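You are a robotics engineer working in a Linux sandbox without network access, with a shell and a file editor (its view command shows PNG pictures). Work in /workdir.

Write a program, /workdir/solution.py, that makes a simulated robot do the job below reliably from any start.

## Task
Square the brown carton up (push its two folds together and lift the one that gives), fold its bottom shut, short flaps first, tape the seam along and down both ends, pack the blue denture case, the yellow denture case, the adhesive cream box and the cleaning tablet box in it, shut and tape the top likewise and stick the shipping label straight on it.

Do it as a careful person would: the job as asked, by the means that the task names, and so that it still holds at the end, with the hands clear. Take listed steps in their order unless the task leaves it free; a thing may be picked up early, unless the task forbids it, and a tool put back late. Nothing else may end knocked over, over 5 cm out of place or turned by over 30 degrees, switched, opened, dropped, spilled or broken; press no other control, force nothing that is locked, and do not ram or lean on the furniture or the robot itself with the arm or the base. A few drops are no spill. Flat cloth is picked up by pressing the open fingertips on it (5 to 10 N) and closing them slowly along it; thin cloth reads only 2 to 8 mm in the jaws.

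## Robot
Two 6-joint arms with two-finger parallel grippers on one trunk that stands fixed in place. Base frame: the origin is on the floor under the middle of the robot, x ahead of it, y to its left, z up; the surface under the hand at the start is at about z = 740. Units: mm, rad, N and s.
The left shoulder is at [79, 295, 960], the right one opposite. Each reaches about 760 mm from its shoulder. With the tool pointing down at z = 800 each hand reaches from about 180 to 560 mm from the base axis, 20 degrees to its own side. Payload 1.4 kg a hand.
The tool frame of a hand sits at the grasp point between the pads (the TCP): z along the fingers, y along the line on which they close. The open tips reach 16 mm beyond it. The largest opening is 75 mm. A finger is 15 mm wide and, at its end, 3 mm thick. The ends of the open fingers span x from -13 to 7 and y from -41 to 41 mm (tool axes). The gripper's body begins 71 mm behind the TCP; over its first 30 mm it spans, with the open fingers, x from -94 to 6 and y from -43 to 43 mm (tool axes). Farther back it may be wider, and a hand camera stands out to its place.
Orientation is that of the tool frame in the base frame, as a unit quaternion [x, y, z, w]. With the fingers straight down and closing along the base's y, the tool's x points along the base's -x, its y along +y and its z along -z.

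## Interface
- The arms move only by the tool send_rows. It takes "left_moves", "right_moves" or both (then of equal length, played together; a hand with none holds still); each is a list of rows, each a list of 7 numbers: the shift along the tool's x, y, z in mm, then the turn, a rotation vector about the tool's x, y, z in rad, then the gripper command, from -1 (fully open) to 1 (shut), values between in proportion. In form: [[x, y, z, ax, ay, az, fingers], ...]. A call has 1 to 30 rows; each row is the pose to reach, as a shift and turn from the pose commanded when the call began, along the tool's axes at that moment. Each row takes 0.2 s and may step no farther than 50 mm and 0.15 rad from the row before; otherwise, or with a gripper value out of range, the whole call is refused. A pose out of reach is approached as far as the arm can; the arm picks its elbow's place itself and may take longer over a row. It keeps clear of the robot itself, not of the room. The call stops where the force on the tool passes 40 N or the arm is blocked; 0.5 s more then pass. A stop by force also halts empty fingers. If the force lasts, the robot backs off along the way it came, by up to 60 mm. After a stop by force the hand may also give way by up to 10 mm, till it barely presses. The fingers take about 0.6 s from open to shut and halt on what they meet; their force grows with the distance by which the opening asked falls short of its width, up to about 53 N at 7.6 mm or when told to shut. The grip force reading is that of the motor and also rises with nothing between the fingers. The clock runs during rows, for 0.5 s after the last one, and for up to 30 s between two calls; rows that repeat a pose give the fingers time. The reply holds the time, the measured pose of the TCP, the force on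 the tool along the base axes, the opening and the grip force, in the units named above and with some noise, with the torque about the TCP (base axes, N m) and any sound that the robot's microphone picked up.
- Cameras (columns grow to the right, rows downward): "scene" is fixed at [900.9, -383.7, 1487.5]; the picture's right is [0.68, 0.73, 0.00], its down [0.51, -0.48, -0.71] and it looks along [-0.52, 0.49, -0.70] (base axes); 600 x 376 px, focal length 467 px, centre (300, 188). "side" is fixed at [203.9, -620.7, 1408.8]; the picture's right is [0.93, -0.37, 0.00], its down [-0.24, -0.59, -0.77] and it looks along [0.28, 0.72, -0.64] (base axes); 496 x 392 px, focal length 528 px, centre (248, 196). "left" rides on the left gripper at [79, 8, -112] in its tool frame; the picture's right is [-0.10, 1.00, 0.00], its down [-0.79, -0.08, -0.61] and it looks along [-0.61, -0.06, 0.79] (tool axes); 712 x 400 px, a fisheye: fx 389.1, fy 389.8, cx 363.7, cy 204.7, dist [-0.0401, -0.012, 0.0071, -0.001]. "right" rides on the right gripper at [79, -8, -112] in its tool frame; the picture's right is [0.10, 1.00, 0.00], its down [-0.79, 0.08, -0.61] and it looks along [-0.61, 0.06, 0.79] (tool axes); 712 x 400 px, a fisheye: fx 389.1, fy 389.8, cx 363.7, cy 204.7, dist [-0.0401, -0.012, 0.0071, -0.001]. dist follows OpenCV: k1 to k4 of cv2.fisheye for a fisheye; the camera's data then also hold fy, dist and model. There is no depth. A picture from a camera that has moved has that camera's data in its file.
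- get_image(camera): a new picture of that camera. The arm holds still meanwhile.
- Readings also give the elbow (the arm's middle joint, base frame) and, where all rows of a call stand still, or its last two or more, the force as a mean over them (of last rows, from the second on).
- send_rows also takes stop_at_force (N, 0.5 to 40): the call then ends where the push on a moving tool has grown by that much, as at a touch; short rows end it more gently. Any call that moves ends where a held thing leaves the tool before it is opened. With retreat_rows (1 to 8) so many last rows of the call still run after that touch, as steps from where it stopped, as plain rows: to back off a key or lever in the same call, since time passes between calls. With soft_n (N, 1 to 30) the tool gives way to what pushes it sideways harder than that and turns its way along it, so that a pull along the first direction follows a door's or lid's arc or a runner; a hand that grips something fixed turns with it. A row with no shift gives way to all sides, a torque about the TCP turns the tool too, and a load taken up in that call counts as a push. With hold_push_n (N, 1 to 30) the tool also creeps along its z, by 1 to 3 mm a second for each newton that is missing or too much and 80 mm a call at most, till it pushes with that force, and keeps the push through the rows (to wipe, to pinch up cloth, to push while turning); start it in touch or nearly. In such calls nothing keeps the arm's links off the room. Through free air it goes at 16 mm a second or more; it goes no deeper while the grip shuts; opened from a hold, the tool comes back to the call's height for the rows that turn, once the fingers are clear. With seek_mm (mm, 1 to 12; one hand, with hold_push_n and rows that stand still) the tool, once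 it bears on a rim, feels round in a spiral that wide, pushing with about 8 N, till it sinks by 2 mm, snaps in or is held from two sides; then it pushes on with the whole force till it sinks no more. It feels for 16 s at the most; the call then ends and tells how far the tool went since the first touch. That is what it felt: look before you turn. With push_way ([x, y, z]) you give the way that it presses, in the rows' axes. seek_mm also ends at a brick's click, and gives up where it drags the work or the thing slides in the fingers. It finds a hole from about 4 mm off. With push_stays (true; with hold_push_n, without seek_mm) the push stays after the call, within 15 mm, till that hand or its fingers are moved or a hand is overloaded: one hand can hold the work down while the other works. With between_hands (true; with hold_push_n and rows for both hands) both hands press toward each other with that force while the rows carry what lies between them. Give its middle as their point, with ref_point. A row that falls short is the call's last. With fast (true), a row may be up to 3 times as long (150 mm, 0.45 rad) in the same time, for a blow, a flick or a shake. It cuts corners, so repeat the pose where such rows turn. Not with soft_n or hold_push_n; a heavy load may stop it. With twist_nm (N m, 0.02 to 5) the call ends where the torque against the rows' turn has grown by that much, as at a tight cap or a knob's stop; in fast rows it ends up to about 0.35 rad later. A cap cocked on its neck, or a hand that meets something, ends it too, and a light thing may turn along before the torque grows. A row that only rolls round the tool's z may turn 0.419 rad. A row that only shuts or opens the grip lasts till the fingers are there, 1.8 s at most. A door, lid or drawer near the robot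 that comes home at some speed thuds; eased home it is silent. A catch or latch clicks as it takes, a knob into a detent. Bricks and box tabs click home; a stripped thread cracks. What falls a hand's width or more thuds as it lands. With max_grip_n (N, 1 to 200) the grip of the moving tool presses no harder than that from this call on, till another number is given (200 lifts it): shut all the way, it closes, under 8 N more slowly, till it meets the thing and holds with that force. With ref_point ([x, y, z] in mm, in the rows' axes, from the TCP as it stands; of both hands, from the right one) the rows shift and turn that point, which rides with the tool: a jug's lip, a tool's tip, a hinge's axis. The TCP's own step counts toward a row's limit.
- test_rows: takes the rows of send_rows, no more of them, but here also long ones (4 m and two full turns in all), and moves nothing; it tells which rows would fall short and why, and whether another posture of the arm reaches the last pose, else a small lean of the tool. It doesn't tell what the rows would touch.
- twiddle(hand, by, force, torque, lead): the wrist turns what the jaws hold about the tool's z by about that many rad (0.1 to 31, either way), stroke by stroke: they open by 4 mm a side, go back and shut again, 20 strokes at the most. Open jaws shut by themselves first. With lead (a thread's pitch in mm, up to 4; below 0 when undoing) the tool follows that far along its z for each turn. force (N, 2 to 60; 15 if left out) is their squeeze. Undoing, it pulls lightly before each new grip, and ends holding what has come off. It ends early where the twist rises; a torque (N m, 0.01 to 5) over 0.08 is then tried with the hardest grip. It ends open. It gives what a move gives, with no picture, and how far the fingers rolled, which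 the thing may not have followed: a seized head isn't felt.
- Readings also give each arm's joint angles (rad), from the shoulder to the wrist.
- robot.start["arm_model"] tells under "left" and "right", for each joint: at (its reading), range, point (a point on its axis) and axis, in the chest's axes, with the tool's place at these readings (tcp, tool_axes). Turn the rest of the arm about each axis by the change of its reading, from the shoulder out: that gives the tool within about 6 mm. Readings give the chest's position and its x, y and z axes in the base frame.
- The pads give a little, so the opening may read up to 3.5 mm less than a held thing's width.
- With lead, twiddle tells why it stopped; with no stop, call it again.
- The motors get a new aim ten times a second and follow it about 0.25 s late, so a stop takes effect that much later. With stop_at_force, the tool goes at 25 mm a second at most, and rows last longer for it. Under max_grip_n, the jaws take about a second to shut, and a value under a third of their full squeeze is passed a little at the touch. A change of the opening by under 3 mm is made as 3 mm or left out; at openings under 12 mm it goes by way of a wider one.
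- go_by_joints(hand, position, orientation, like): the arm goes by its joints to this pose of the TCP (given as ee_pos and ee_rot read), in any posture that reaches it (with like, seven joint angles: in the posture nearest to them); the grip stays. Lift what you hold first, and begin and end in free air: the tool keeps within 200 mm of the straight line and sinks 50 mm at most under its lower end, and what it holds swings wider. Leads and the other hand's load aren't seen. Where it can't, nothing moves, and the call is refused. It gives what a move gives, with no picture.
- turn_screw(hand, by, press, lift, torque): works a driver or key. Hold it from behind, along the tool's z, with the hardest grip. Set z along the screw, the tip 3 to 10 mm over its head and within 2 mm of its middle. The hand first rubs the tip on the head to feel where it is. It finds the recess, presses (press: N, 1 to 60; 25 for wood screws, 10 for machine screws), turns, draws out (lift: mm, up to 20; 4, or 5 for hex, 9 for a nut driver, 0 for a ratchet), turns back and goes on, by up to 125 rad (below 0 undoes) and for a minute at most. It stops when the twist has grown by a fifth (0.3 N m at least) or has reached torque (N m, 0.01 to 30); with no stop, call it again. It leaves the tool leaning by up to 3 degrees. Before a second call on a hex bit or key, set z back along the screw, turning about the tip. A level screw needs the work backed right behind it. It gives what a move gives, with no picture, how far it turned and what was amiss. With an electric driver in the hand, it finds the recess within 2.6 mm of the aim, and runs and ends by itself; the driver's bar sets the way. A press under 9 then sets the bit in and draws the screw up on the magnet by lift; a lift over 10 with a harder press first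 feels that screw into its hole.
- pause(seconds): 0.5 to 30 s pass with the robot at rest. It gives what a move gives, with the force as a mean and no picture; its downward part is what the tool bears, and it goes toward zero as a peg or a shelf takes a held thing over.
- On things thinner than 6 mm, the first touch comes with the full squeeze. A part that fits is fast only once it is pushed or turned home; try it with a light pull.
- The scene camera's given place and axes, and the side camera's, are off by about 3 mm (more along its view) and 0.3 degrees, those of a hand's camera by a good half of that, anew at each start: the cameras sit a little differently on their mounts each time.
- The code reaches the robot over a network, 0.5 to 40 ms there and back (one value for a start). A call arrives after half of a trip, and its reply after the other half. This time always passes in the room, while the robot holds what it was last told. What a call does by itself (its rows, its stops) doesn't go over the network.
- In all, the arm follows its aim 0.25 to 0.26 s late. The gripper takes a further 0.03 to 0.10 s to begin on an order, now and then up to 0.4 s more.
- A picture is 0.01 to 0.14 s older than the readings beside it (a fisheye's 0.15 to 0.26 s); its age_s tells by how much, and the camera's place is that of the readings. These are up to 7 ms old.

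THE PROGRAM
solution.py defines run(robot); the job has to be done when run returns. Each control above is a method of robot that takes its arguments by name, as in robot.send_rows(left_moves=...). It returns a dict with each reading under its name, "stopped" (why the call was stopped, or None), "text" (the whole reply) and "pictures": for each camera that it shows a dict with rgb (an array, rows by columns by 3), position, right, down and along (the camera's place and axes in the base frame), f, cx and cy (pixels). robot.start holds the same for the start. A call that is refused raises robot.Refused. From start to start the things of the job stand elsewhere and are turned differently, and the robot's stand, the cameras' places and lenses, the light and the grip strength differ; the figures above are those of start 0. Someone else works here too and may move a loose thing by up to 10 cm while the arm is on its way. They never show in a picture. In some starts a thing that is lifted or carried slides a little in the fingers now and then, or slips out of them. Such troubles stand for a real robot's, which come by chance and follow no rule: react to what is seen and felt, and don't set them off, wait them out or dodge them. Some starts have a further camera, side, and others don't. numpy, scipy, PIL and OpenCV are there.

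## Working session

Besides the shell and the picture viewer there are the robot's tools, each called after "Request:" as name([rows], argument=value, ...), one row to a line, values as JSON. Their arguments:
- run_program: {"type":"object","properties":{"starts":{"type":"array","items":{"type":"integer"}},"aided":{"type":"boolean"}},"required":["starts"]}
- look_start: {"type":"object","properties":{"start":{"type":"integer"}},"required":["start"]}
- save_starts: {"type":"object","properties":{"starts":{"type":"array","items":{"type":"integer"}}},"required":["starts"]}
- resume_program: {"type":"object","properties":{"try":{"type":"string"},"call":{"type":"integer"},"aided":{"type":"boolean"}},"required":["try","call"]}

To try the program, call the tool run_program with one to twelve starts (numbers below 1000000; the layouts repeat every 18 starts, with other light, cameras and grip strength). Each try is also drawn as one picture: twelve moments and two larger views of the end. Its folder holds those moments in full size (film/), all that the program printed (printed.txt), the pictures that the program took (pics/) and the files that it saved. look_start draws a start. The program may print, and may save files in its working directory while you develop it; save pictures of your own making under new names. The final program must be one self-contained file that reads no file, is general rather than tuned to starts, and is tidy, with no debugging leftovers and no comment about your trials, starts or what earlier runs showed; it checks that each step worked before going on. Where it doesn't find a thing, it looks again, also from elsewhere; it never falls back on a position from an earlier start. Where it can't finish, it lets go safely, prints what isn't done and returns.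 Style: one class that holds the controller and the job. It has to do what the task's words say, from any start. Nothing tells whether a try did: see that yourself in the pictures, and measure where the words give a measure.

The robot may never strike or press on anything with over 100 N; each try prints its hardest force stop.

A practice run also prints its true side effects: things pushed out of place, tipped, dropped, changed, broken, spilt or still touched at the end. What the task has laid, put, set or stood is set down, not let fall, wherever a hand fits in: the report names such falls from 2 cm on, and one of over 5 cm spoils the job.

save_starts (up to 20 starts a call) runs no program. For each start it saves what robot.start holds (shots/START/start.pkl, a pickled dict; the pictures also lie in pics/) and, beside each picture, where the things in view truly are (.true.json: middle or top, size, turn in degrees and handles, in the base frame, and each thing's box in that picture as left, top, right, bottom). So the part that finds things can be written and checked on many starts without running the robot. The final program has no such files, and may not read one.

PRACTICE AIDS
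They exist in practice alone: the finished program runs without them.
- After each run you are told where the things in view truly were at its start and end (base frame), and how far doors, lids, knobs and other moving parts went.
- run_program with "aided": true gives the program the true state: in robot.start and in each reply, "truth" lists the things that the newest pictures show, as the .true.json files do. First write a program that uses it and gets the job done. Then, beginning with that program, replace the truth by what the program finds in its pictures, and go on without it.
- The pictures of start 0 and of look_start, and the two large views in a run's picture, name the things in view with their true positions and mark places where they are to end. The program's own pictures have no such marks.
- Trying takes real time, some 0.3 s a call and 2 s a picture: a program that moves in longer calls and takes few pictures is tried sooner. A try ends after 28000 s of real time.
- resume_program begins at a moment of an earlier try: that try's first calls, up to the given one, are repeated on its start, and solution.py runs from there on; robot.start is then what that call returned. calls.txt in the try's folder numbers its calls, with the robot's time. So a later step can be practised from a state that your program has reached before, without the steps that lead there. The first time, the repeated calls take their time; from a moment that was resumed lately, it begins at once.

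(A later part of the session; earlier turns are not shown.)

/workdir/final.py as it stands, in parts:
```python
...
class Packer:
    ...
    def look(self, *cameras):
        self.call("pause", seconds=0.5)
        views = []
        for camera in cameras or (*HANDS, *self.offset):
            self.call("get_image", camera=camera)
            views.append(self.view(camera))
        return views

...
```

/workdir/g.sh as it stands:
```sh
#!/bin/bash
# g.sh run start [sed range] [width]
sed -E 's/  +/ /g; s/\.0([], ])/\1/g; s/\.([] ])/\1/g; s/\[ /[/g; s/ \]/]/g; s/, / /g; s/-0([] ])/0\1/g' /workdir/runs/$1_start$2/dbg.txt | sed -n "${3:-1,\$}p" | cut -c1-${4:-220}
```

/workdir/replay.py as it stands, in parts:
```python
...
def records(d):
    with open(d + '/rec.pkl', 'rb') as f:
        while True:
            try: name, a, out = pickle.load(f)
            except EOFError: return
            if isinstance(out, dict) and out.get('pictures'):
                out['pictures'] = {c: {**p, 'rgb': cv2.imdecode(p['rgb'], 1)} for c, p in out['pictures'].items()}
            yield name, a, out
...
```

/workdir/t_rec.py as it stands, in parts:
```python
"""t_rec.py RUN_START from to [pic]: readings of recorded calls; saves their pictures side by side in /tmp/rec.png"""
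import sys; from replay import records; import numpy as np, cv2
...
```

```bash
cd /workdir && cat f/70_pack.py; cat replay.py
```

```text
    # Packing

    def plan_taking(self, name, room, freedom, rest, *bounds):
        """The best way to pick a box up, with that freedom of the grip, and to do the rest. rest gives its room to
        spare, its liking and its paths. Gives the room to spare, the hand, its opening, its path, and rest's paths."""
        box, plans = within(self.at[name], HULLS[name][0]), []
        half, wide = box[2], min(75, 2 * box[2][1] + 14 + freedom[3])
        for hand, facing, flip in itertools.product(HANDS, (0, 180), (0, 180)):
            def plan(along, lean, tilt, twist, *way):
                grip = tool_at(vec(along, 0, half[2] - 12 - abs(tilt) * half[1] / 90), turn(EY, lean) @ frame(-EZ, EY))
                path = within((box[0], box[1] @ turn(EZ, facing + twist) @ turn(EX, tilt)), grip)
                path = shifted(withdrawn(path, vec(60, 14, 0, 20)), times(vec(0, 0, 0, 45), EZ))
                arm = self.spheres(hand, path, wide)
                own = least(self.gaps(arm, room, table=TABLE - 5).min(-1) - 3,
                            3 * box_gap(arm, box)[:, 1:3].min((-1, -2)) - 9, 12)
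                spare, liking, *more = rest(hand, arm, grip, flip, tilt, *way)
                cost = abs(along) / 8 + abs(lean) / 20 + abs(tilt) / 4 + abs(twist) / 6
                return own + spare + liking - cost[:, 0], least(own, spare), path, *more

            if size((box[0] - vec(60, 300 * SIDE[hand], 0))[:2]) < 760:
                rival, grips = max([-10] + [other[0] for other in plans]), [(-most, most) for most in freedom]
                way, best = search(lambda *way: plan(*way)[0], *grips, *bounds, crowd=64, rounds=16, rival=rival)
                _, (spare,), *paths = plan(*way[:, None, None])
                plans.append((best, spare, hand, wide, *((places[0], axes[0]) for places, axes in map(rows, paths))))
                if getattr(self, "loud", 0): say("    ", hand, facing, flip, way.round(), best, spare)  #DEV
        if not plans:
            raise RuntimeError(f"the {name} is out of reach")
        return max(plans, key=lambda plan: plan[0])[1:]

    def setting_room(self, hand, name, grip, laid, boxes):
        """The room to spare for a box that goes along a path, and for the hand that holds it."""
        arm = self.spheres(hand, within(laid, grip), GOODS[name][1] + 8)
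        return least(3 * self.gaps(arm, boxes, table=TABLE - 5).min(-1) - 3,
                     clearance(outline(laid, GOODS[name] / 2, 2), boxes) + 4, 12)

    def plan_packing(self, name):
        carton, (*slot, yaw, play), half, out = self.at["carton"], SLOTS[name], GOODS[name] / 2, np.linspace(0, 1, 6)
        boxes = self.room(name, "carton") + walls(carton)

        def rest(hand, _arm, grip, flip, _slant, tilt, pitch, slide, *entry):
            axes = turn(EZ, yaw + flip) @ spin(vec(tilt * (1 - out / 2), pitch, 0))
            low = np.maximum(apply(np.abs(axes), half)[..., 2] + 2, half[2] + (16 if slot[2] < -40 else 8))
            places = times(1 - out, vec(*slot) + times(slide, turn(EZ, yaw)[:, 0])) + times(out, vec(*entry, 135))
            laid = within(carton, (places + times(low, EZ), axes))
            return self.setting_room(hand, name, grip, laid, boxes), 0, within(laid, grip), laid

        bounds = (-27, 27), (-10, 10), (-play, play), (-50, 50), (-30, 30)
        return self.plan_taking(name, self.room(name), NEAT_GRIP, rest, *bounds)

    def plan_fetching(self, name):
        """A way to set a box down where a hand can take it from straight above."""
        room, half = self.room(name), GOODS[name] / 2

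        def rest(hand, _arm, grip, flip, tilt, u, v, yaw):
            places = within(self.bench, (vec(u, v, vec(2, 60)), EYE))[0]
            laid = resting(places, turn(EZ, yaw + flip) @ turn(EX, tilt / 2), half)
            above = laid[0][:, :1], leaning(0, 0, yaw + vec(0, 180))
            ease = np.max([self.gaps(self.spheres(either, above, 75), room, table=0) for either in HANDS], (0, 2))
            spare = least(self.setting_room(hand, name, grip, laid, [grown(box, 12) for box in room]),
                          self.on_bench(outline(laid, half, 2)))
            return spare, least(ease, 25), within(laid, grip), laid

        return self.plan_taking(name, room, LOOSE_GRIP, rest, (-120, 150), (-340, 300), (-110, 110))

    def packing_place(self, name):
        """A place for the open carton that leaves a hand room to take that box, and lets it reach in."""
        *slot, twist, _ = SLOTS[name]

        def rest(hand, arm, grip, flip, _tilt, x, y, yaw):
            place, axes = level(x, y, yaw, self.at["carton"][0][2]), turn(EZ, twist + flip)
            laid = within(place, (slot + times(vec(30, 165), EZ), axes @ turn(EX, np.clip(slot @ axes[:, 1], -22, 22))))
            reach = self.spheres(hand, within(laid, (grip[0], frame(-EZ, EY))))[2].min(-1).clip(-20, 10)
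            spare = least(self.carton_room(x, y, yaw), clearance(arm, [grown(body(place, 118), vec(0, 18, 12))]), 20)
            cost = np.hypot(x - 340, y - 50) / 15 + abs(yaw - 39) / 4 + apart(place, self.at["carton"]) / 15
            return spare, reach - 10 - cost[:, 0], place

        bounds = (290, 480), (-160, 300), (10, 70)
        return row(self.plan_taking(name, self.room(name, "carton"), LOOSE_GRIP, rest, *bounds)[-1], 0)

    def plan_box(self, name, needed):
        """The way into the carton if it has the needed room, else perhaps one to a better place; and which of them
        it is. The carton is moved first where that helps."""
        spare, *plan = self.plan_packing(name)
        say("plan", name, plan[0], spare)  #DEV
        if spare < 5:
            self.bring_carton(self.packing_place(name))
            self.open_wide()
            spare, *plan = self.plan_packing(name)
            say("plan", name, plan[0], spare)  #DEV
        if spare < needed:
            easier, *other = self.plan_fetching(name)
            say("fetch", other[0], easier)  #DEV
            if easier > max(spare + 2, -16):
                return *other, False
        if spare < -12:
            raise RuntimeError(f"there is no room to take the {name}")
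        return *plan, True

    def carry(self, name, needed):
        """Takes a box into the carton, or to a better place. Tells whether it was let go in the carton."""
        hand, taking, setting, laid, packing = self.approach(name, lambda: self.plan_box(name, needed))
        upper = np.arange(len(setting[0]) // 2, len(setting[0]))
        self.make_way(hand, row(setting, [-1, 0]))
        self.follow(20, **{hand: withdrawn(row(taking, 2), vec(55, 22))})
        self.move(5, **{hand: row(taking, 2)})
        for near in 0, 5, 8:
            self.settle(hand, rounds=int(self.behind(hand) > near))
        self.show("at " + name, hand[0], self.at[name])  #DEV
        if self.behind(hand) > 12 or not GOODS[name][2] - 6 < self.jaws(hand, 0, max_grip_n=12) < GOODS[name][1] + 12:
            say("MISSED", self.now[hand + "_opening"])  #DEV
            self.jaws(hand, 75, max_grip_n=200)
            self.move(**{hand: row(taking, 0)})
            return False
        say("width", self.now[hand + "_opening"])  #DEV
        self.hold(hand, name, within(inverse(row(setting, 0)), row(laid, 0)))
        self.move(8, **{hand: row(taking, 3)})
        if self.grips(hand):
            self.travel(hand, row(setting, -1))
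        arrived = self.grips(hand)
        if arrived:
            self.settle(hand, rounds=1)
            down = self.follow(30, **{hand: row(setting, upper[::-1])}) and self.move(9, **{hand: row(setting, 0)})
            if not down or self.behind(hand) > 22 - 2 * needed:
                self.move(12, **{hand: row(setting, upper)})
                raise RuntimeError(f"the {name} doesn't go down")
            self.settle(hand, rounds=int(3 < self.behind(hand) < 14))
            self.show("down", hand[0], self.at["carton"])  #DEV
            self.peek(hand); say("     item", (EVER[name]["centre"] - row(laid, 0)[0]) @ self.at["carton"][1], EVER[name]["tilt"])  #DEV
            self.at[name] = level(*placing(row(laid, 0)), TABLE + SHAPES[name][1])
            self.jaws(hand, GOODS[name][1] + (8 if packing else 16))
            self.move(12, **{hand: setting})
        self.hold(hand, None)
        self.jaws(hand, GOODS[name][1] + 16, max_grip_n=200)
        return arrived and packing

    def spot_inside(self, name, views):
        """Where a box best shows in the carton, in the carton's axes, and how well."""
        x, y, under, yaw, _ = SLOTS[name]

        def pose(*place):
            return level(*place, under + SHAPES[name][1])

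        def model(*place):
            return shape(name, within(self.at["carton"], pose(*place)))

        place, quality = self.fit(name, model, (x, y, yaw), (45, 35, 40), views, walls(self.at["carton"]))
        say("     in", place, "q%d" % (100 * quality))  #DEV
        return pose(*place), quality

    def pack(self):
        """The easiest of the three lower boxes goes in first; the last box lies on them."""
        self.open_wide()
        demands = {name: [-12, -12, -6, -3, 0, 3] for name in GOODS}
        while waiting := [name for name in GOODS if name not in self.load]:
            name = waiting[0] if len(waiting) < 3 else max(waiting[:-1], key=lambda name: self.plan_packing(name)[0])
            if not demands[name]:
                raise RuntimeError(f"the {name} can't be taken")
            self.stage(name)  #DEV
            packed = self.carry(name, demands[name].pop())
            pose, quality = self.spot_inside(name, self.seek("carton"))
            if packed or quality > SEEN:
                self.load[name], self.things[name] = pose, []
            else:
                self.seek(name)
            say("  inside", *(((EVER[n]["centre"] - self.at["carton"][0]) @ self.at["carton"][1]).round() for n in self.load), [round(EVER[n]["tilt"]) for n in self.load])  #DEV
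"""replay.py module run_folder : plays the recorded replies to a build and tells where its calls first differ."""
import sys, pickle, importlib.util, os, numpy as np, cv2
def records(d):
    with open(d + '/rec.pkl', 'rb') as f:
        while True:
            try: name, a, out = pickle.load(f)
            except EOFError: return
            if isinstance(out, dict) and out.get('pictures'):
                out['pictures'] = {c: {**p, 'rgb': cv2.imdecode(p['rgb'], 1)} for c, p in out['pictures'].items()}
            yield name, a, out
class Differs(BaseException): pass
class Replay:
    class Refused(Exception): pass
    def __init__(s, d, tol=0.05):
        s.it, s.n, s.worst, s.tol = records(d), 0, 0, tol; s.start = next(s.it)[2]
    def __getattr__(s, name):
        def f(**a):
            was, b, out = next(s.it, (None, {}, None)); s.n += 1
            if was != name or set(a) != set(b): raise Differs(s.n, name, was)
            for k in a:
                if isinstance(a[k], str): d = 9 * (a[k] != b[k])
                else: d = abs(np.subtract(a[k], b[k])).max() if np.shape(a[k]) == np.shape(b[k]) else 99
                s.worst = max(s.worst, d)
                if d > s.tol: raise Differs(s.n, name, k, d)
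            if isinstance(out, str): raise s.Refused(out)
            return out
        return f
if __name__ == '__main__':
    path, d = map(os.path.abspath, sys.argv[1:3]); os.chdir(d)
    if 'views.pkl' in open(path).read() and os.path.exists('views.pkl'): os.remove('views.pkl')
    spec = importlib.util.spec_from_file_location('build', path); m = importlib.util.module_from_spec(spec); spec.loader.exec_module(m)
    m.Packer.peek = lambda *a: None; r = Replay(d)
    if hasattr(m, 'EVER'): m.EVER.update({n: dict(centre=np.zeros(3), tilt=0) for n in m.GOODS})
    try: m.run(r); print(d[-12:], 'same', r.n, 'calls, worst %.1g' % r.worst, 'left', len(list(r.it)))
    except Differs as e:
        import traceback; print(d[-12:], 'DIFFERS', e.args, [f.name + ':%d' % f.lineno for f in traceback.extract_tb(e.__traceback__)][3:])
```

```bash
cd /workdir && export OMP_NUM_THREADS=1; (for s in 390 393 381 378 379 380 382 384 386 388; do nice python3 replay.py src/dev_110.py runs/110_start$s; done > /tmp/replay110.txt 2>&1 &) ; ls -la runs/110_start385/rec.pkl runs/110_start391/rec.pkl
```

```text
-rw-r--r-- 1 agent agent  70408455 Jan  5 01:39 runs/110_start385/rec.pkl
-rw-r--r-- 1 agent agent 103670339 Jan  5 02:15 runs/110_start391/rec.pkl
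```

```bash
cd /workdir && cat > t_rp.py <<'E'
"""t_rp.py RUN_START n n n ...: the recorded pictures of those calls, in /tmp/rec.png"""
import sys; from replay import records; import numpy as np, cv2
want=list(map(int,sys.argv[2:])); pics=[]
for n,(name,a,out) in enumerate(records('runs/'+sys.argv[1])):
    if n>max(want): break
    if n in want and name=='get_image':
        p=cv2.resize(out['pictures'][a['camera']]['rgb'],(712,400)); cv2.putText(p,'%d %s'%(n,a['camera']),(5,20),0,.7,(255,255,0),2); pics.append(p)
pics+= [pics[0]*0]*(len(pics)%2)
cv2.imwrite('/tmp/rec.png',np.vstack([np.hstack(pics[i:i+2]) for i in range(0,len(pics),2)])[...,::-1])
E
python3 t_rp.py 110_start391 848 849 926 927 970 971 1029 1030; ./g.sh 110 391 319,345p 150
```

```text
sed: -e expression #1, char 9: extra characters after command
```

View /tmp/rec.png

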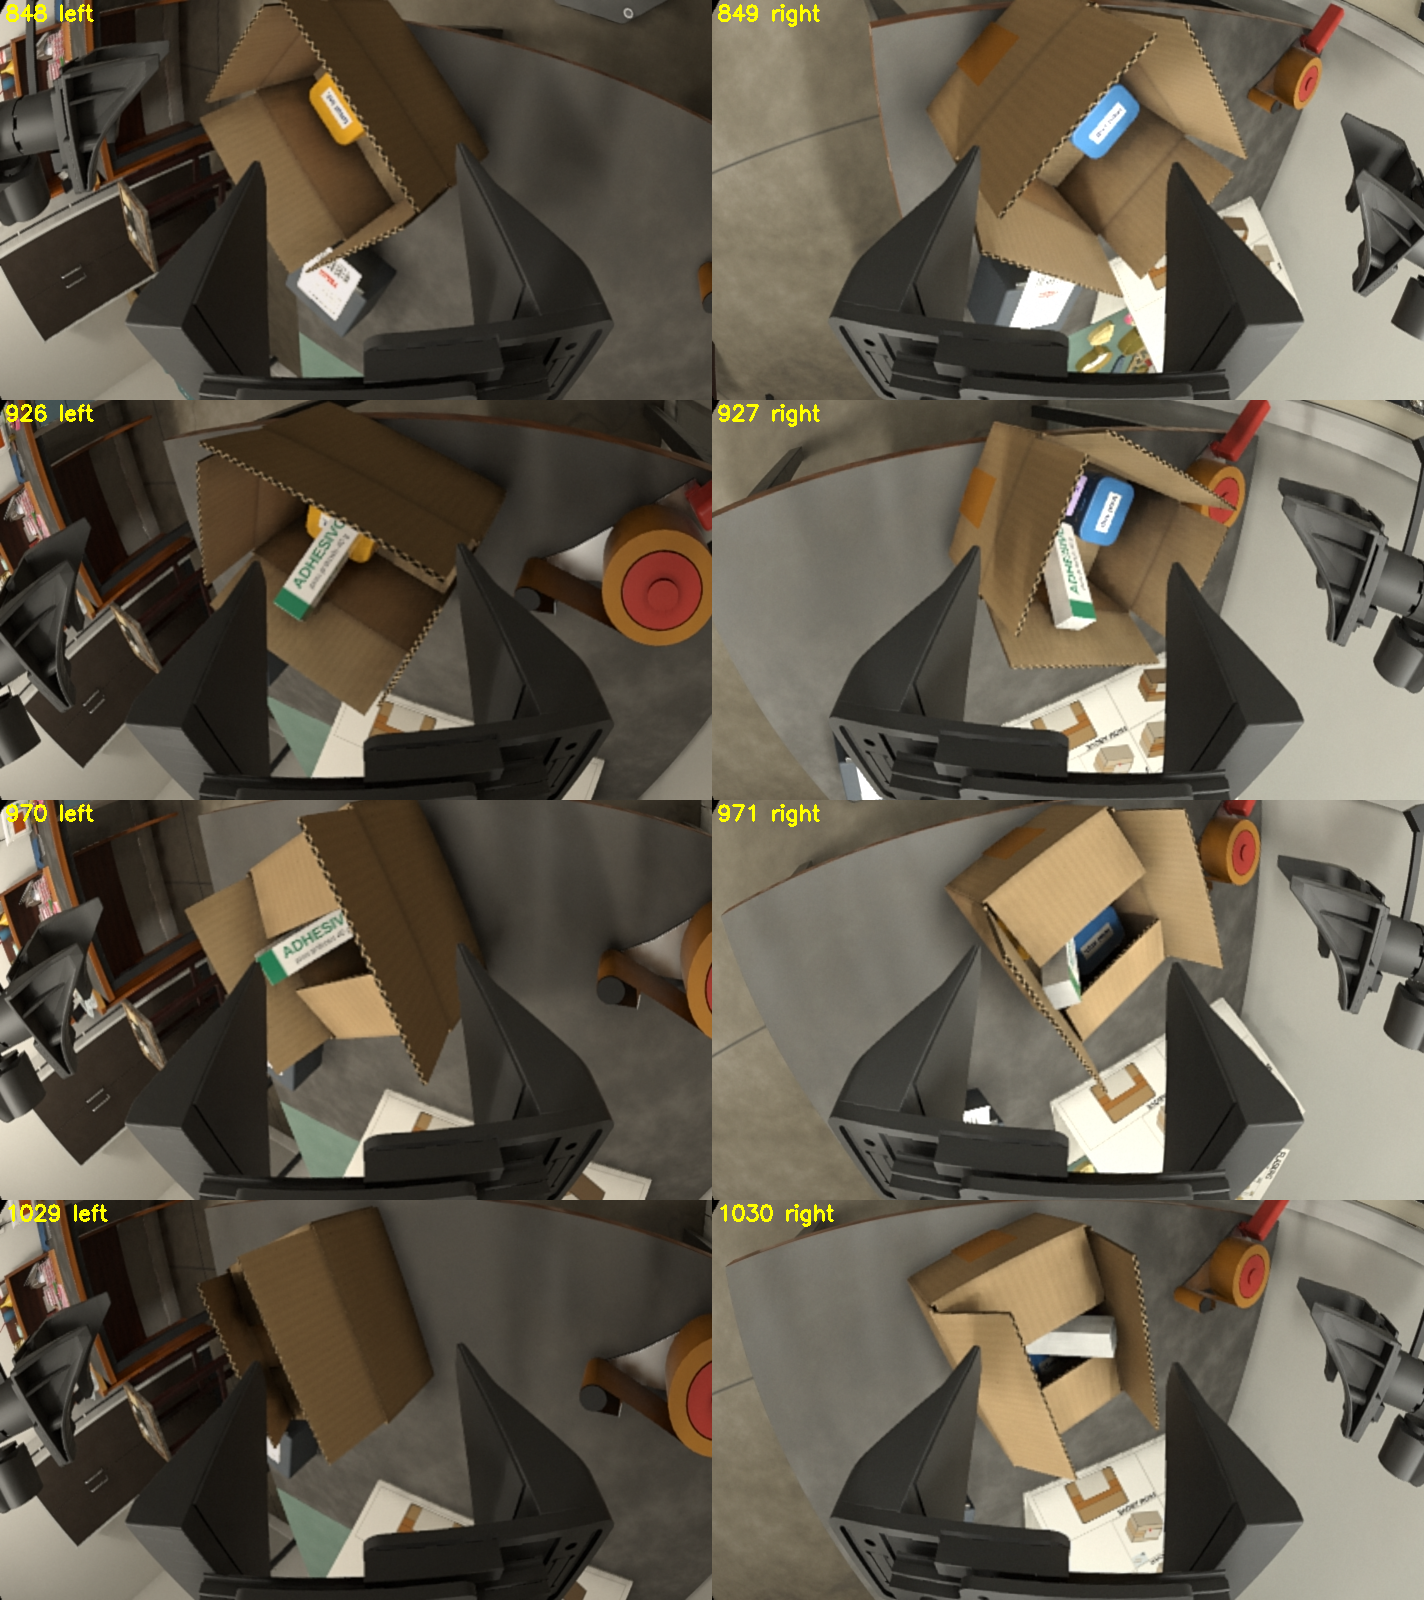

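```bash
cd /workdir && cat f/50_close.py
```

```text
    # Folding

    def carton_room(self, x, y, yaw):
        """How much room the standing carton has on its way to that place."""
        *pose, half = body(self.at["carton"], 118)
        way = between(pose, level(x, y, yaw, pose[0][2]), vec(0.3, 0.65, 1))
        return least(box_room(way, half, self.room("carton")), self.on_bench(outline(row(way, [-1]), half, 2)) + 30)

    def set_carton(self, target):
        """One hand takes the standing carton by a long flap and sets it there."""
        share, lift, out = np.array([(0, 0, 110), (0, 0, 52), (0, 4, 52), (0.33, 4, 52),
                                     (0.67, 4, 52), (1, 4, 52), (1, 0, 52), (1, 0, 115)]).T
        way, room, plans = shifted(between(self.at["carton"], target, share), times(lift, EZ)), self.room("carton"), []
        for hand, facing, side in itertools.product(HANDS, FACINGS[1::2], (-1, 1)):
            def gripping(slant, along):
                return flap_grip(way, facing, self.upper[facing // 90], slant, along, out, side)

            def score(slant, along):
                spheres = self.spheres(hand, gripping(slant, along), 45)
                short_flaps = map(flap, [way] * 2, FACINGS[::2], self.upper[::2])
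                spare = least(self.gaps(spheres, room).min(-1), clearance(spheres, short_flaps) + 10, 25)
                return spare - (abs(slant) / 8 + abs(along) / 4)[:, 0]

            grip, best = search(score, (-60, 60), (-50, 50), crowd=24, rounds=4)
            plans.append((best, hand, gripping(*grip)))
        best, hand, path = max(plans, key=lambda plan: plan[0])
        say("set", placing(target), hand, best)  #DEV
        self.make_way(hand, path, outline(way, TUBE))
        self.travel(hand, row(path, 0), 45)
        self.follow(20, **{hand: row(path, 1)})
        self.jaws(hand, 0)
        self.check_grip(hand)
        self.show("gripped", hand[0])  #DEV
        self.move(10, **{hand: row(path, slice(2, 7))})
        self.settle(hand)
        self.show("set", hand[0])  #DEV
        self.jaws(hand, 30)
        self.move(**{hand: row(path, -1)})
        self.put_carton(target)

    def bring_carton(self, target):
        self.insist(lambda: self.set_carton(target), lambda: apart(self.at["carton"], target) < 25,
                    "the carton doesn't get to its place")

    def spread_long_flaps(self):
        """Bends both long flaps outward, so that they are out of the short ones' way."""
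        carton, first = self.at["carton"], dict(zip(HANDS, self.upper[1::2]))
        room = self.room("carton") + self.things["carton"][1::2]

        def gripping(hand, slant, along, side):
            angles = vec(first[hand], first[hand], -42, SPREAD, SPREAD)
            return flap_grip(carton, 90 * SIDE[hand], angles, slant, along, vec(105, 52, 52, 52, 110), side)

        def arm(hand, *way):
            spheres = self.spheres(hand, gripping(hand, *way), 36)
            return spheres, least(self.gaps(spheres, room), 20).min(-1) - np.abs(vec(*way)).sum((-1, -2)) / 40

        ways = self.plan_pair(arm, (-50, 50), (-50, 50), (-1, 1))

        def hands(k):
            return {hand: row(gripping(hand, *way), k) for hand, way in ways.items()}

        self.travel_both(hands(0), 45)
        self.settle(*HANDS, rounds=1)
        self.move(8, **hands(1))
        self.opening.update(left=0, right=0)
        self.move(**hands([1] * 4))
        self.check_grip(*HANDS)
        self.move(**hands(2))
        self.show("spread", "lr", carton)  #DEV
        self.relax(*HANDS)
        self.move(**hands(3))
        self.opening.update(left=30, right=30)
        self.move(**hands([3, 3, 3, 3, 4]))
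        self.put_carton(carton, (self.upper[0], SPREAD, self.upper[2], SPREAD))

    def open_wide(self):
        self.insist(self.spread_long_flaps, lambda: self.upper[1::2].max() < -6, "the long flaps don't stay out")

    def fold_short_flaps(self):
        """A hand to each flap, so that their pushes cancel. They go well past level, as the card springs back."""
        self.bring_carton(self.taping_place())
        self.open_wide()
        carton, facing = self.at["carton"], {"left": 0, "right": 180}
        room = self.room("carton") + self.things["carton"][2::2]
        folding, out = np.r_[-20, -32, np.linspace(-20, 121, 13)], np.r_[92, 62, np.linspace(53, 47, 13)]

        def pushing(hand, x, y, roll, dx, dy):
            share = np.linspace(0, 1, 15)
            axes = leaning(x + share * dx + (out - 60).clip(0) / 3, y + share * dy, roll)
            return tool_at(on_flap(carton, facing[hand], folding, 0, out), axes)

        def arm(hand, *way):
            spheres = self.spheres(hand, pushing(hand, *way))
            flaps = [flap(carton, end, folding.clip(-5)) for end in (0, 180)]
            gaps = least(self.gaps(spheres, room), self.slant_gaps(spheres, *flaps), 18)
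            return spheres, gaps.min(-1) - (np.hypot(*way[:2]) / 5 + np.hypot(*way[3:]) / 30)[:, 0]

        ways = self.plan_pair(arm, (-40, 60), (-60, 60), (-180, 180), (-30, 30), (-30, 30))

        def hands(k):
            return {hand: row(pushing(hand, *way), k) for hand, way in ways.items()}

        self.travel_both(hands(0), 0)
        self.follow(25, **hands([0, 1]))
        for k, angle in enumerate(folding[2:], 2):
            for hand in HANDS:
                self.press(hand, -np.clip(angle / 3, 0, 4.5) * flap(carton, facing[hand], angle)[1][:, 0])
            if not self.follow(20, **hands(k)):
                break
        self.call("pause", seconds=8)
        self.show("short %d" % folding[k], "lr", carton)  #DEV
        self.relax(*HANDS)
        self.move(20, **hands([*range(k, min(k, 5), -1), 0]))
        self.put_carton(carton, np.where((1, 0, 1, 0), 0.6 * max(angle, 0), self.upper))

    def roll_right_flap(self, target):
        """The right hand sets the carton to the target by its right flap, and rolls that over the short flaps while
        the left hand keeps them down. Gives its grip, which it keeps."""
        carton, room, (_, other, _, spread) = self.at["carton"], self.room("carton"), self.upper
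        rolled = np.linspace(spread, 60, 4)

        def spanning(sideways, lean, across):
            axes = turn(EX, sideways) @ turn(EY, lean) @ frame(-EZ, EX)
            return within(target, tool_at(vec(0, across, np.full(4, 42)), axes))

        def score(slant, along, *span):
            free = joined(flap_grip(carton, -90, spread, slant, along, vec(100, 52)),
                          flap_grip(target, -90, 44, slant, along, vec(52, 115)))
            right = self.spheres("right", flap_grip(target, -90, rolled, slant, along), 4)
            left = self.spheres("left", spanning(*span), 75)
            coming = self.spheres("left", withdrawn(spanning(*span), vec(0, 24, 50, 125)), 75)
            spare = least(self.gaps(self.spheres("right", free, 45), room).min(-1),
                          self.gaps(right, room, [left]).min(-1), self.gaps(coming, room).min(-1),
                          clearance(right, [body(target), flap(target, 90, -2)]) + 11,
                          clearance(coming, [flap(target, 90, other)]) + 5,
                          clearance(left, [flap(target, -90, rolled)]) + 5, 20)
            return spare - (abs(along / 20) + abs(span[0] + 29) / 6 + abs(span[1] / 3) + abs(span[2] / 20))[:, 0]

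        way, _ = search(score, (50, 84), (-76, -35), (-37, 10), (-4, 4), (0, 40))
        say("long", way, search.best)  #DEV
        grip, holding = way[:2], row(spanning(*way[2:]), 0)
        taking, rolling = flap_grip(carton, -90, spread, *grip, vec(100, 52)), flap_grip(target, -90, rolled, *grip)
        self.make_way("right", joined(row(taking, 0), row(rolling, 0)))
        self.travel("right", row(taking, 0), 45)
        self.follow(20, right=row(taking, 1))
        self.jaws("right", 0)
        self.check_grip("right")
        self.show("gripped", "r", carton)  #DEV
        self.move(10, right=shifted(joined(self.goal["right"], row(rolling, [0, 0])), times(vec(3, 3, 0), EZ)))
        self.settle("right")
        self.show("set", "r", target)  #DEV
        self.put_carton(target)
        if spread < 15:
            self.travel("left", withdrawn(holding, 125), 75)
            if not (self.follow(25, left=withdrawn(holding, 25)) and self.follow(10, left=holding)):
                raise RuntimeError("the left hand doesn't get down to the short flaps")
            self.settle("left", rounds=1)
            self.show("shorts", "l", target)  #DEV
            if not self.follow(16, left=holding, right=row(rolling, [1, 2, 3])):
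                self.relax(*HANDS)
                self.move(right=row(rolling, 0))
                raise RuntimeError("the right flap doesn't fold")
            self.show("roll", "lr", target)  #DEV
            self.relax("left")
            self.move(left=withdrawn(holding, 125))
        self.put_carton(target, (80, other, 80, 60))
        return grip

    def fold_left_flap(self, grip):
        """The left hand pushes the last flap over, while the right, in that grip on its own flap, holds against it."""
        carton, room, first = self.at["carton"], self.room("carton"), self.upper[1]
        folding = np.linspace(first - 20, 97, 12)
        yielding = flap_grip(carton, -90, np.interp(folding, (-5, 15, 35), (60, 52, 43)), *grip)

        def pushing(along, x, y, roll, dx, dy):
            share = np.linspace(0, 1, 12)
            return tool_at(on_flap(carton, 90, folding, along, 52), leaning(x + share * dx, y + share * dy, roll))

        def score(*way):
            left, right = self.spheres("left", pushing(*way)), self.spheres("right", yielding, 4)
            pushed = flap(carton, 90, folding.clip(first - 5))
            gaps = least(self.gaps(left, room, [right]), self.slant_gaps(left, pushed), 18)
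            return gaps.min(-1) - (abs(way[0]) / 10 + np.hypot(*way[1:3]) / 6 + np.hypot(*way[4:]) / 30)[:, 0]

        way, _ = search(score, (-70, 0), (-40, 60), (-60, 60), (-180, 180), (-30, 30), (-30, 30))
        say("second", way, search.best)  #DEV
        path = pushing(*way)
        self.travel("left", shifted(row(path, 0), carton[1] @ vec(0, 20, 50)), 0)
        self.follow(30, left=shifted(row(path, 0), 15 * carton[1][:, 1]))
        self.show("outside", "lr", carton)  #DEV
        for k, angle in enumerate(folding):
            force = np.clip((angle - first) / 3, 0, 5.7) * flap(carton, 90, angle)[1][:, 0]
            self.press("left", -force)
            self.press("right", force * (1, 1, 0))
            self.move(20, left=row(path, k), right=row(yielding, k))
            self.correct("left")
            self.show("push %d" % angle, "lr", carton)  #DEV
            if self.behind("right") > 30:
                self.relax(*HANDS)
                self.move(left=row(path, np.arange(k, -1, -1)), right=row(yielding, k))
                raise RuntimeError("the left flap doesn't fold")
        self.relax("right")
        self.jaws("right", 25)
        self.move(right=flap_grip(carton, -90, vec(40, 25), *grip, 115))
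        self.show("both", "lr", carton)  #DEV
        self.relax("left")
        self.move(left=joined(row(path, [10, 8, 6]), shifted(row(path, 6), 70 * EZ)))
        self.put_carton(carton, (80, 52, 80, 32))

    def hold_shut(self):
        """The right hand comes down on the rims of both long flaps."""
        carton = self.at["carton"]
        path = across_seam(carton, 15, vec(11, -4, -32, -20, 0), vec(100, 72, 60, 34, 0), vec(60, 60, 56, 44, 38))
        self.make_way("right", path)
        self.travel("right", row(path, 0), 14)
        for k in range(1, 5):
            self.follow(12, right=row(path, k))
            self.show("down", "r", carton)  #DEV
        self.relax("right")
        self.press("right", -11 * EZ, HEEL)
        self.settle("right", rounds=1)
        self.follow(12, right=row(path, -1))
        self.put_carton(carton, np.full(4, 90))
        self.show("hold", "r", carton)  #DEV

    def lift_off(self):
        """The right hand leaves the seam, straight up from where it is."""
        self.relax("right")
        path = shifted(self.pose("right"), apply(self.at["carton"][1], vec(0, vec(0, 0, -4, -93), vec(4, 4, 28, 55))))
        if not (self.move(right=path) or self.move(right=row(path, -1))):
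            raise RuntimeError("the right hand doesn't get off the seam")

    def fold_flaps(self):
        if self.upper[3] < 15:
            self.insist(self.fold_short_flaps, lambda: self.upper[::2].min() > 50, "the short flaps don't stay folded")
        self.stage("long flaps")  #DEV
        self.station = self.taping_place()
        self.fold_left_flap(self.roll_right_flap(self.station))

    def shut_end(self):
        """Folds the flaps in, the short ones first, and has the right hand hold them all down."""
        def folded():
            return self.upper.min() > 70 or self.upper[1::2].min() > 15 and apart(self.at["carton"], self.station) < 45

        self.insist(self.fold_flaps, folded, "the long flaps don't stay folded")
        self.stage("hold")  #DEV
        self.hold_shut()
        self.seek("carton")
        if self.upper.min() < 70:
            raise RuntimeError("the long flaps don't shut")
```

```bash
cd /workdir && cat f/05_things.py
```

```text
# The carton's axes: x along its long walls, z toward the end that is worked on. It is 190 by 140 and 96 high, and its
# flaps are 70 long. TUBE is its half size with all flaps straight.
FACINGS = (0, 90, 180, 270)
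TUBE = vec(97, 72, 118)


def hinge(facing, angle):
    """The hinge of the upper flap that faces that way, folded in by the angle: x out of the flap, z to its rim."""
    crease = vec(70, 0, 48) if facing % 180 else vec(95, 0, 44.5)
    return within((0, turn(EZ, facing)), (crease, turn(EY, np.negative(angle))))


def flap(carton, facing, angle):
    return within(within(carton, hinge(facing, angle)), (vec(0, 0, 35), EYE, vec(1.75, 95 if facing % 180 else 67, 35)))


def on_flap(carton, facing, angle, along, out):
    return within(within(carton, hinge(facing, angle)), (vec(3, along, out), EYE))[0]


def flap_grip(carton, facing, angle, slant, along, out=52, side=-1):
    """The jaws round a flap, the fingers slanting along its hinge. side tells which way round they are."""
    axes = frame(vec(0, sin(slant), -cos(slant)), times(np.sign(side), EX))
    return within(within(carton, hinge(facing, angle)), (vec(0, along, out), axes))


def holder_skew(carton):
    """How far the right hand, holding the seam shut, turns from square across it to suit its wrist."""
    (x, y, z), yaw = np.moveaxis(carton[0], -1, 0), heading(carton[1][..., 0])
    return np.clip(np.clip(yaw, 4 + y / 11, 151 - 0.16 * x - 0.07 * z - ((y - 70) / 42) ** 2) - yaw, -10, 20)


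def across_seam(carton, along, out=0, up=0, lean=38):
    """The right hand's fingers lying across the seam, or drawn out from there. They roll a little to ease the wrist."""
    seam = within(carton, level(along, 0, holder_skew(carton), 46))
    heel, axes = within(seam, (vec(0, 16 - out, up), frame(vec(0, sin(lean), -cos(lean)), EX)))
    excess = np.clip(solve("right", tool_at(heel, axes))[0][..., 5] - 107, 0, lean / 2 - 11)
    return tool_at(heel, axes @ turn(EZ, -excess), HEEL)


def body(carton, above=48):
    """The standing carton's box from the table up to that height over its middle."""
    below = carton[0][..., 2].max() - TABLE
    return within(carton, (vec(0, 0, (above - below) / 2), EYE, vec(97, 72, (above + below) / 2)))


# The tape gun's axes: x toward its roller, y toward its roll, z up as it lies.
ROLLER = vec(142, -47, 0)
GUN_WEIGHT = 4.7
GUN_SPHERES = np.array([(x, -15, 0, 18) for x in (-140, -112, -84, -56)]
                       + [(35, 12, 0, 56), (-20, -15, -10, 22), (95, -30, -22, 12), (125, -25, 0, 14)]
                       + [(142, -47, z, 13) for z in (-17, 0, 17)])
DROOPED_ROLLER = np.array([(120, -25, -60, 14), (132, -47, -75, 13)])

# The roller's way over the carton: along, up, the gun's slope, and its push along and up.
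SEAM = {
    "near end": [(-135, 70, 82, 0, 0), (-122, 6, 82, 0, 0), (-111, 6, 82, 0, 0),
                 (-110, 6, 82, 4.5, 0), (-110, 9, 82, 4.5, 0), (-110, 42, 88, 4.5, 0)],
    "near top": [(-111, 42, 88, 0, 0), (-118, 48, 88, 0, 0), (-112, 73, 88, 0, 0), (-86, 73, 88, 0, 0),
                 (-84, 64, 88, 0, 0), (-84, 63, 88, 0, -5), (-40, 63, 85, 0, -5)],
    "top": [(86, 63, 42, 0, -6), (86, 64, 42, 0, 0)],
    "far end": [(97, 71, 40, 0, 0), (121, 64, 36, 0, 0), (121, 40, 36, 0, 0), (111, 38, 36, 0, 0),
                (110, 38, 36, -4.5, 0), (110, 7, 36, -4.5, 0), (110, 4, 36, -4.5, 0)],
    "cut": [(112, 7, 62, -4, 0)],
}


def gun_grip(facing):
    """The jaws round the gun's handle, with the hand's camera toward the roller (1) or away from it (-1)."""
    return vec(-54 + 10 * facing, -16.5, -4 - 3 * facing), frame(-EZ, -facing * EY)


def gun_on(carton, along, up, slope, swing):
    """The gun with its roller at that place over the seam. Toward the ends it swings sideways, to ease the arm."""
    axes = turn(EZ, swing * along / 110) @ frame(EY, vec(-sin(slope), 0, cos(slope)))
    return within(carton, tool_at(vec(along, 0, up), axes, ROLLER))


GOODS = {"blue denture case": vec(78, 58, 36), "yellow denture case": vec(78, 58, 36),
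         "cleaning tablet box": vec(70, 45, 34), "adhesive cream box": vec(105, 30, 24)}
# Where each lies in the carton: along, across, the height under it, its turn, and its play lengthwise.
SLOTS = dict(zip(GOODS, ((53, 0, -42, 90, 20), (-28, -29, -42, 0, 5), (-28, 34, -42, 0, 5), (-17, 0, -6, 90, 5))))
# How far a grip may be off a box's middle, and how far it may lean, tilt and twist.
NEAT_GRIP, LOOSE_GRIP = (15, 45, 6, 12), (26, 62, 16, 26)
SPREAD = -15  # where the long flaps rest once they are bent outward
CORNERS = vec(*np.meshgrid((-1, 1), (-1, 1), (-1, 1), indexing="ij")).reshape(8, 3)
BULKS = {None: np.zeros((0, 4)), "gun": np.vstack([GUN_SPHERES, DROOPED_ROLLER]),
         **{name: np.c_[CORNERS * (whole / 2 - 8), np.full(8, 12)] for name, whole in GOODS.items()}}


def spheres_at(path, spheres):
    return path[0][..., None, :] + spheres[:, :3] @ back(path[1]), spheres[:, 3]


def way_out(name, pose):
    """How far a thing has to slide along x and y before it can rise, where it lies under the trunk."""
    x, y = np.mgrid[0:61:5, 0:61:5].reshape(2, -1, 1)
    room = clearance(spheres_at(shifted(pose, vec(x, y, vec(25, 50, 75))), BULKS[name]), TRUNK)
    best = np.argmax(least(room, -5) - np.hypot(x, y)[:, 0] / 10)
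    return x[best, 0], y[best, 0]


def walls(carton):
    """The open carton's sides and flaps."""
    boxes = []
    for facing in FACINGS:
        long = facing % 180 > 0
        side = vec(1, 0, -48), EYE, vec(2, 97 if long else 72, 48)
        boxes += [within(within(carton, hinge(facing, 0)), side), flap(carton, facing, SPREAD * long)]
    return boxes


def resting(place, axes, half):
    """A tilted box with its lowest corner at the place's height."""
    return place + times(apply(np.abs(axes), half)[..., 2], EZ), axes


LABEL_SPOT = vec(0, 0, 50), EYE
LABEL_GRIPS = (0, 45), (-50, 50), (-1, 1)


def label_grip(label, pitch, yaw, side, off, up):
    """The jaws above and below the label's near end. The label's x points to its far end."""
    axes = turn(EY, pitch) @ turn(EZ, yaw) @ frame(EX, times(np.sign(side), EZ))
    return within(label, tool_at(vec(-41 - off, 0, up), axes))


def peeling(label, pitch, yaw, side):
    """The jaws' way onto the label, and off the feeder with it."""
    up = vec(80, 0, 0, 0, 25, 110) + sin(pitch) * vec(0, 0, 0, 21, 21, 0)
    return label_grip(label, pitch + vec(15, 0, 0, 0, 15, 15), yaw, side, vec(30, 45, 0, -2, -5, -30), up)


def sticking(carton, *grip):
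    """The jaws' way down to the shut carton with the label, and off the label's end."""
    return label_grip(within(carton, LABEL_SPOT), *grip, vec(-70, -45, -8, 0, 50), vec(120, 70, 25, 8, 8))


# What stands round the work, in the axes of the bench: the room's wall, its door's lever and the leaflet on its easel.
FURNITURE = {"wall": (vec(0, 898, 400), EYE, vec(2000, 500, 1000)),
             "lever": (vec(-355, 385, 281), EYE, vec(80, 28, 18)),
             "leaflet": within((vec(329, 75, 133), turn(EY, 35)), (vec(100, 0, 0), EYE, vec(108, 216, 168)))}
BENCH_EDGE = -165
# The edges of the bench and of the mat on it: their ends, and the direction across them.
BENCH_RIMS = [(np.linspace(*ends, 30), across) for *ends, across in (
    ((-165, -410, 0), (-165, -10, 0), EX), ((-165, 0, 0), (-165, 400, 0), EX), ((-160, -420, 0), (440, -420, 0), EY),
    ((-160, 405, 0), (340, 405, 0), EY), ((447, -410, 0), (447, -140, 0), EX))]


def level(x, y, yaw, z=TABLE):
    return vec(x, y, z), turn(EZ, yaw)


def placing(pose):
    return vec(*pose[0][:2], heading(pose[1][:, 0]))


def apart(one, other):
    """How far two poses differ, in mm and degrees together."""
    return np.hypot(size(one[0] - other[0]), 2 * size(spun(one[1] @ back(other[1]))))


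def between(first, last, share):
    return first[0] + times(share, last[0] - first[0]), spin(times(share, spun(last[1] @ back(first[1])))) @ first[1]


def strides(path, step, swing):
    """How many steps of that length, or of that turn, each leg of the path takes."""
    places, axes = path
    return np.maximum(size(np.diff(places, axis=0)) / step, size(spun(axes[1:] @ back(axes[:-1]))) / swing)


def outline(path, half, count=5):
    """Points along the edges of a box that goes along the path."""
    lattice = itertools.product(np.linspace(-1, 1, count), repeat=3)
    points = np.array([point for point in lattice if sorted(np.abs(point))[1] == 1])
    return spheres_at(rows(path), np.c_[points * half, np.zeros(len(points))])


def clearance(spheres, boxes):
    return least(*(box_gap(spheres, box).min((-1, -2)) for box in boxes))


def box_room(path, half, boxes):
    """How far a box that goes along the path stays from those boxes."""
    corners = np.hstack([outline(box[:2], box[2], 2)[0] for box in boxes]), 0
    return least(clearance(outline(path, half, 7), boxes), clearance(corners, [(*path, half)]))


def panels(carton, shear=0, upper=(0, 0, 0, 0), lower=(0, 0, 0, 0)):
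    """The walls and flaps of a carton that is out of square by the shear, with the flaps folded in by those angles."""
    boxes = []
    for facing, *angles in zip(FACINGS, upper, lower):
        long = facing % 180 > 0
        middle = turn(EZ, facing + shear * long)[..., 0] * (70 if long else 95)
        wall = within(carton, (middle, turn(EZ, facing + shear * (not long))))
        boxes.append(within(wall, (vec(1.75, 0, 0), EYE, vec(1.75, 95 if long else 70, 48))))
        for end, angle in zip((1, -1), angles):
            crease = within(wall, (vec(0, 0, end * (48 if long else 44.5)), turn(EY, -end * np.asarray(angle))))
            boxes.append(within(crease, (vec(1.75, 0, 35 * end), EYE, vec(1.75, 95 if long else 64, 35))))
    return boxes


def lying(flat, angle):
    """The carton on a long wall, with its bottom toward the robot, opened by the angle from where it lay flat."""
    return within(flat, (vec(0, 70 - 70 * cos(angle), 3.5 + 70 * sin(angle)), frame(-EX, EZ)))


def flat_under(x, y, yaw, angle=2):
    """Where the carton lay flat, from where its middle is."""
    return within(level(x, y, yaw), (vec(0, 70 * cos(angle) - 70, 0), EYE))


def flat_panels(x, y, yaw, angle=2):
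    return panels(lying(flat_under(x, y, yaw, angle), angle), angle - 90)


# For squaring: the corner of each hand that lies in its fold, and the jaws' opening.
FOLD_SPOT = {"left": vec(7, -3, 16), "right": vec(7, -13, 16)}
FOLD_JAWS = {"left": 0, "right": 26}


def at_fold(flat, hand, along, lean, angle=2, slide=0, out=0, up=0):
    """The hand at its fold, or that far out of it and over it, when the carton has opened by the angle."""
    if hand == "left":
        point, lean = vec(along, 165 - slide + out + 0 * angle, 3.2 + up), (lean[0], lean[1] - least(slide / 6, 20))
    else:
        point = vec(along, -25 - 140 * cos(angle) - slide - out, 4.4 + 140 * sin(angle) + up)
    return within(flat, tool_at(point, turn(EX, lean[1]) @ leaning(lean[0], 0, 0), FOLD_SPOT[hand]))


# The boxes that bear each thing's colour, and the height at which it lies.
CASE = [(np.zeros(3), EYE, vec(*half, 18)) for half in ((39, 19), (35.5, 25.5), (29, 29))]
SHAPES = {
    "gun": ([(vec(x, -16.5, 0), EYE, vec(16.2, 10.3, 15.5)) for x in (-137, -104.5, -72, -39.5)]
            + [(vec(35, 9.5, 25), turn(EZ, yaw), vec(34, 14, 1)) for yaw in (0, 45, 90, 135)], 29),
    "tape": ([(ROLLER - 6 * EX, EYE, vec(16, 9, 24))], 29),
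    "label": ([(np.zeros(3), EYE, vec(57, 38, 0.3))], 75),
    "blue denture case": (CASE, 18),
    "yellow denture case": (CASE, 18),
    "cleaning tablet box": ([(np.zeros(3), EYE, vec(35, 22.5, 17))], 17),
    "adhesive cream box": ([(11.5 * EZ, EYE, vec(52.5, 15, 0.5))], 12),
}
# The boxes that the arms keep clear of. The label's first is its feeder.
HULLS = {
    "gun": [(vec(-87, -16, 0), EYE, vec(67, 12, 18)), (vec(35, 10, 0), EYE, vec(53, 53, 29)),
            (vec(115, -35, 0), EYE, vec(40, 25, 29))],
    "label": [(vec(26, 0, -37), EYE, vec(59, 60, 38)), *SHAPES["label"][0]],
    **{name: [(np.zeros(3), EYE, whole / 2)] for name, whole in GOODS.items()},
}


def shape(name, pose):
    return [within(pose, box) for box in SHAPES[name][0]]
```

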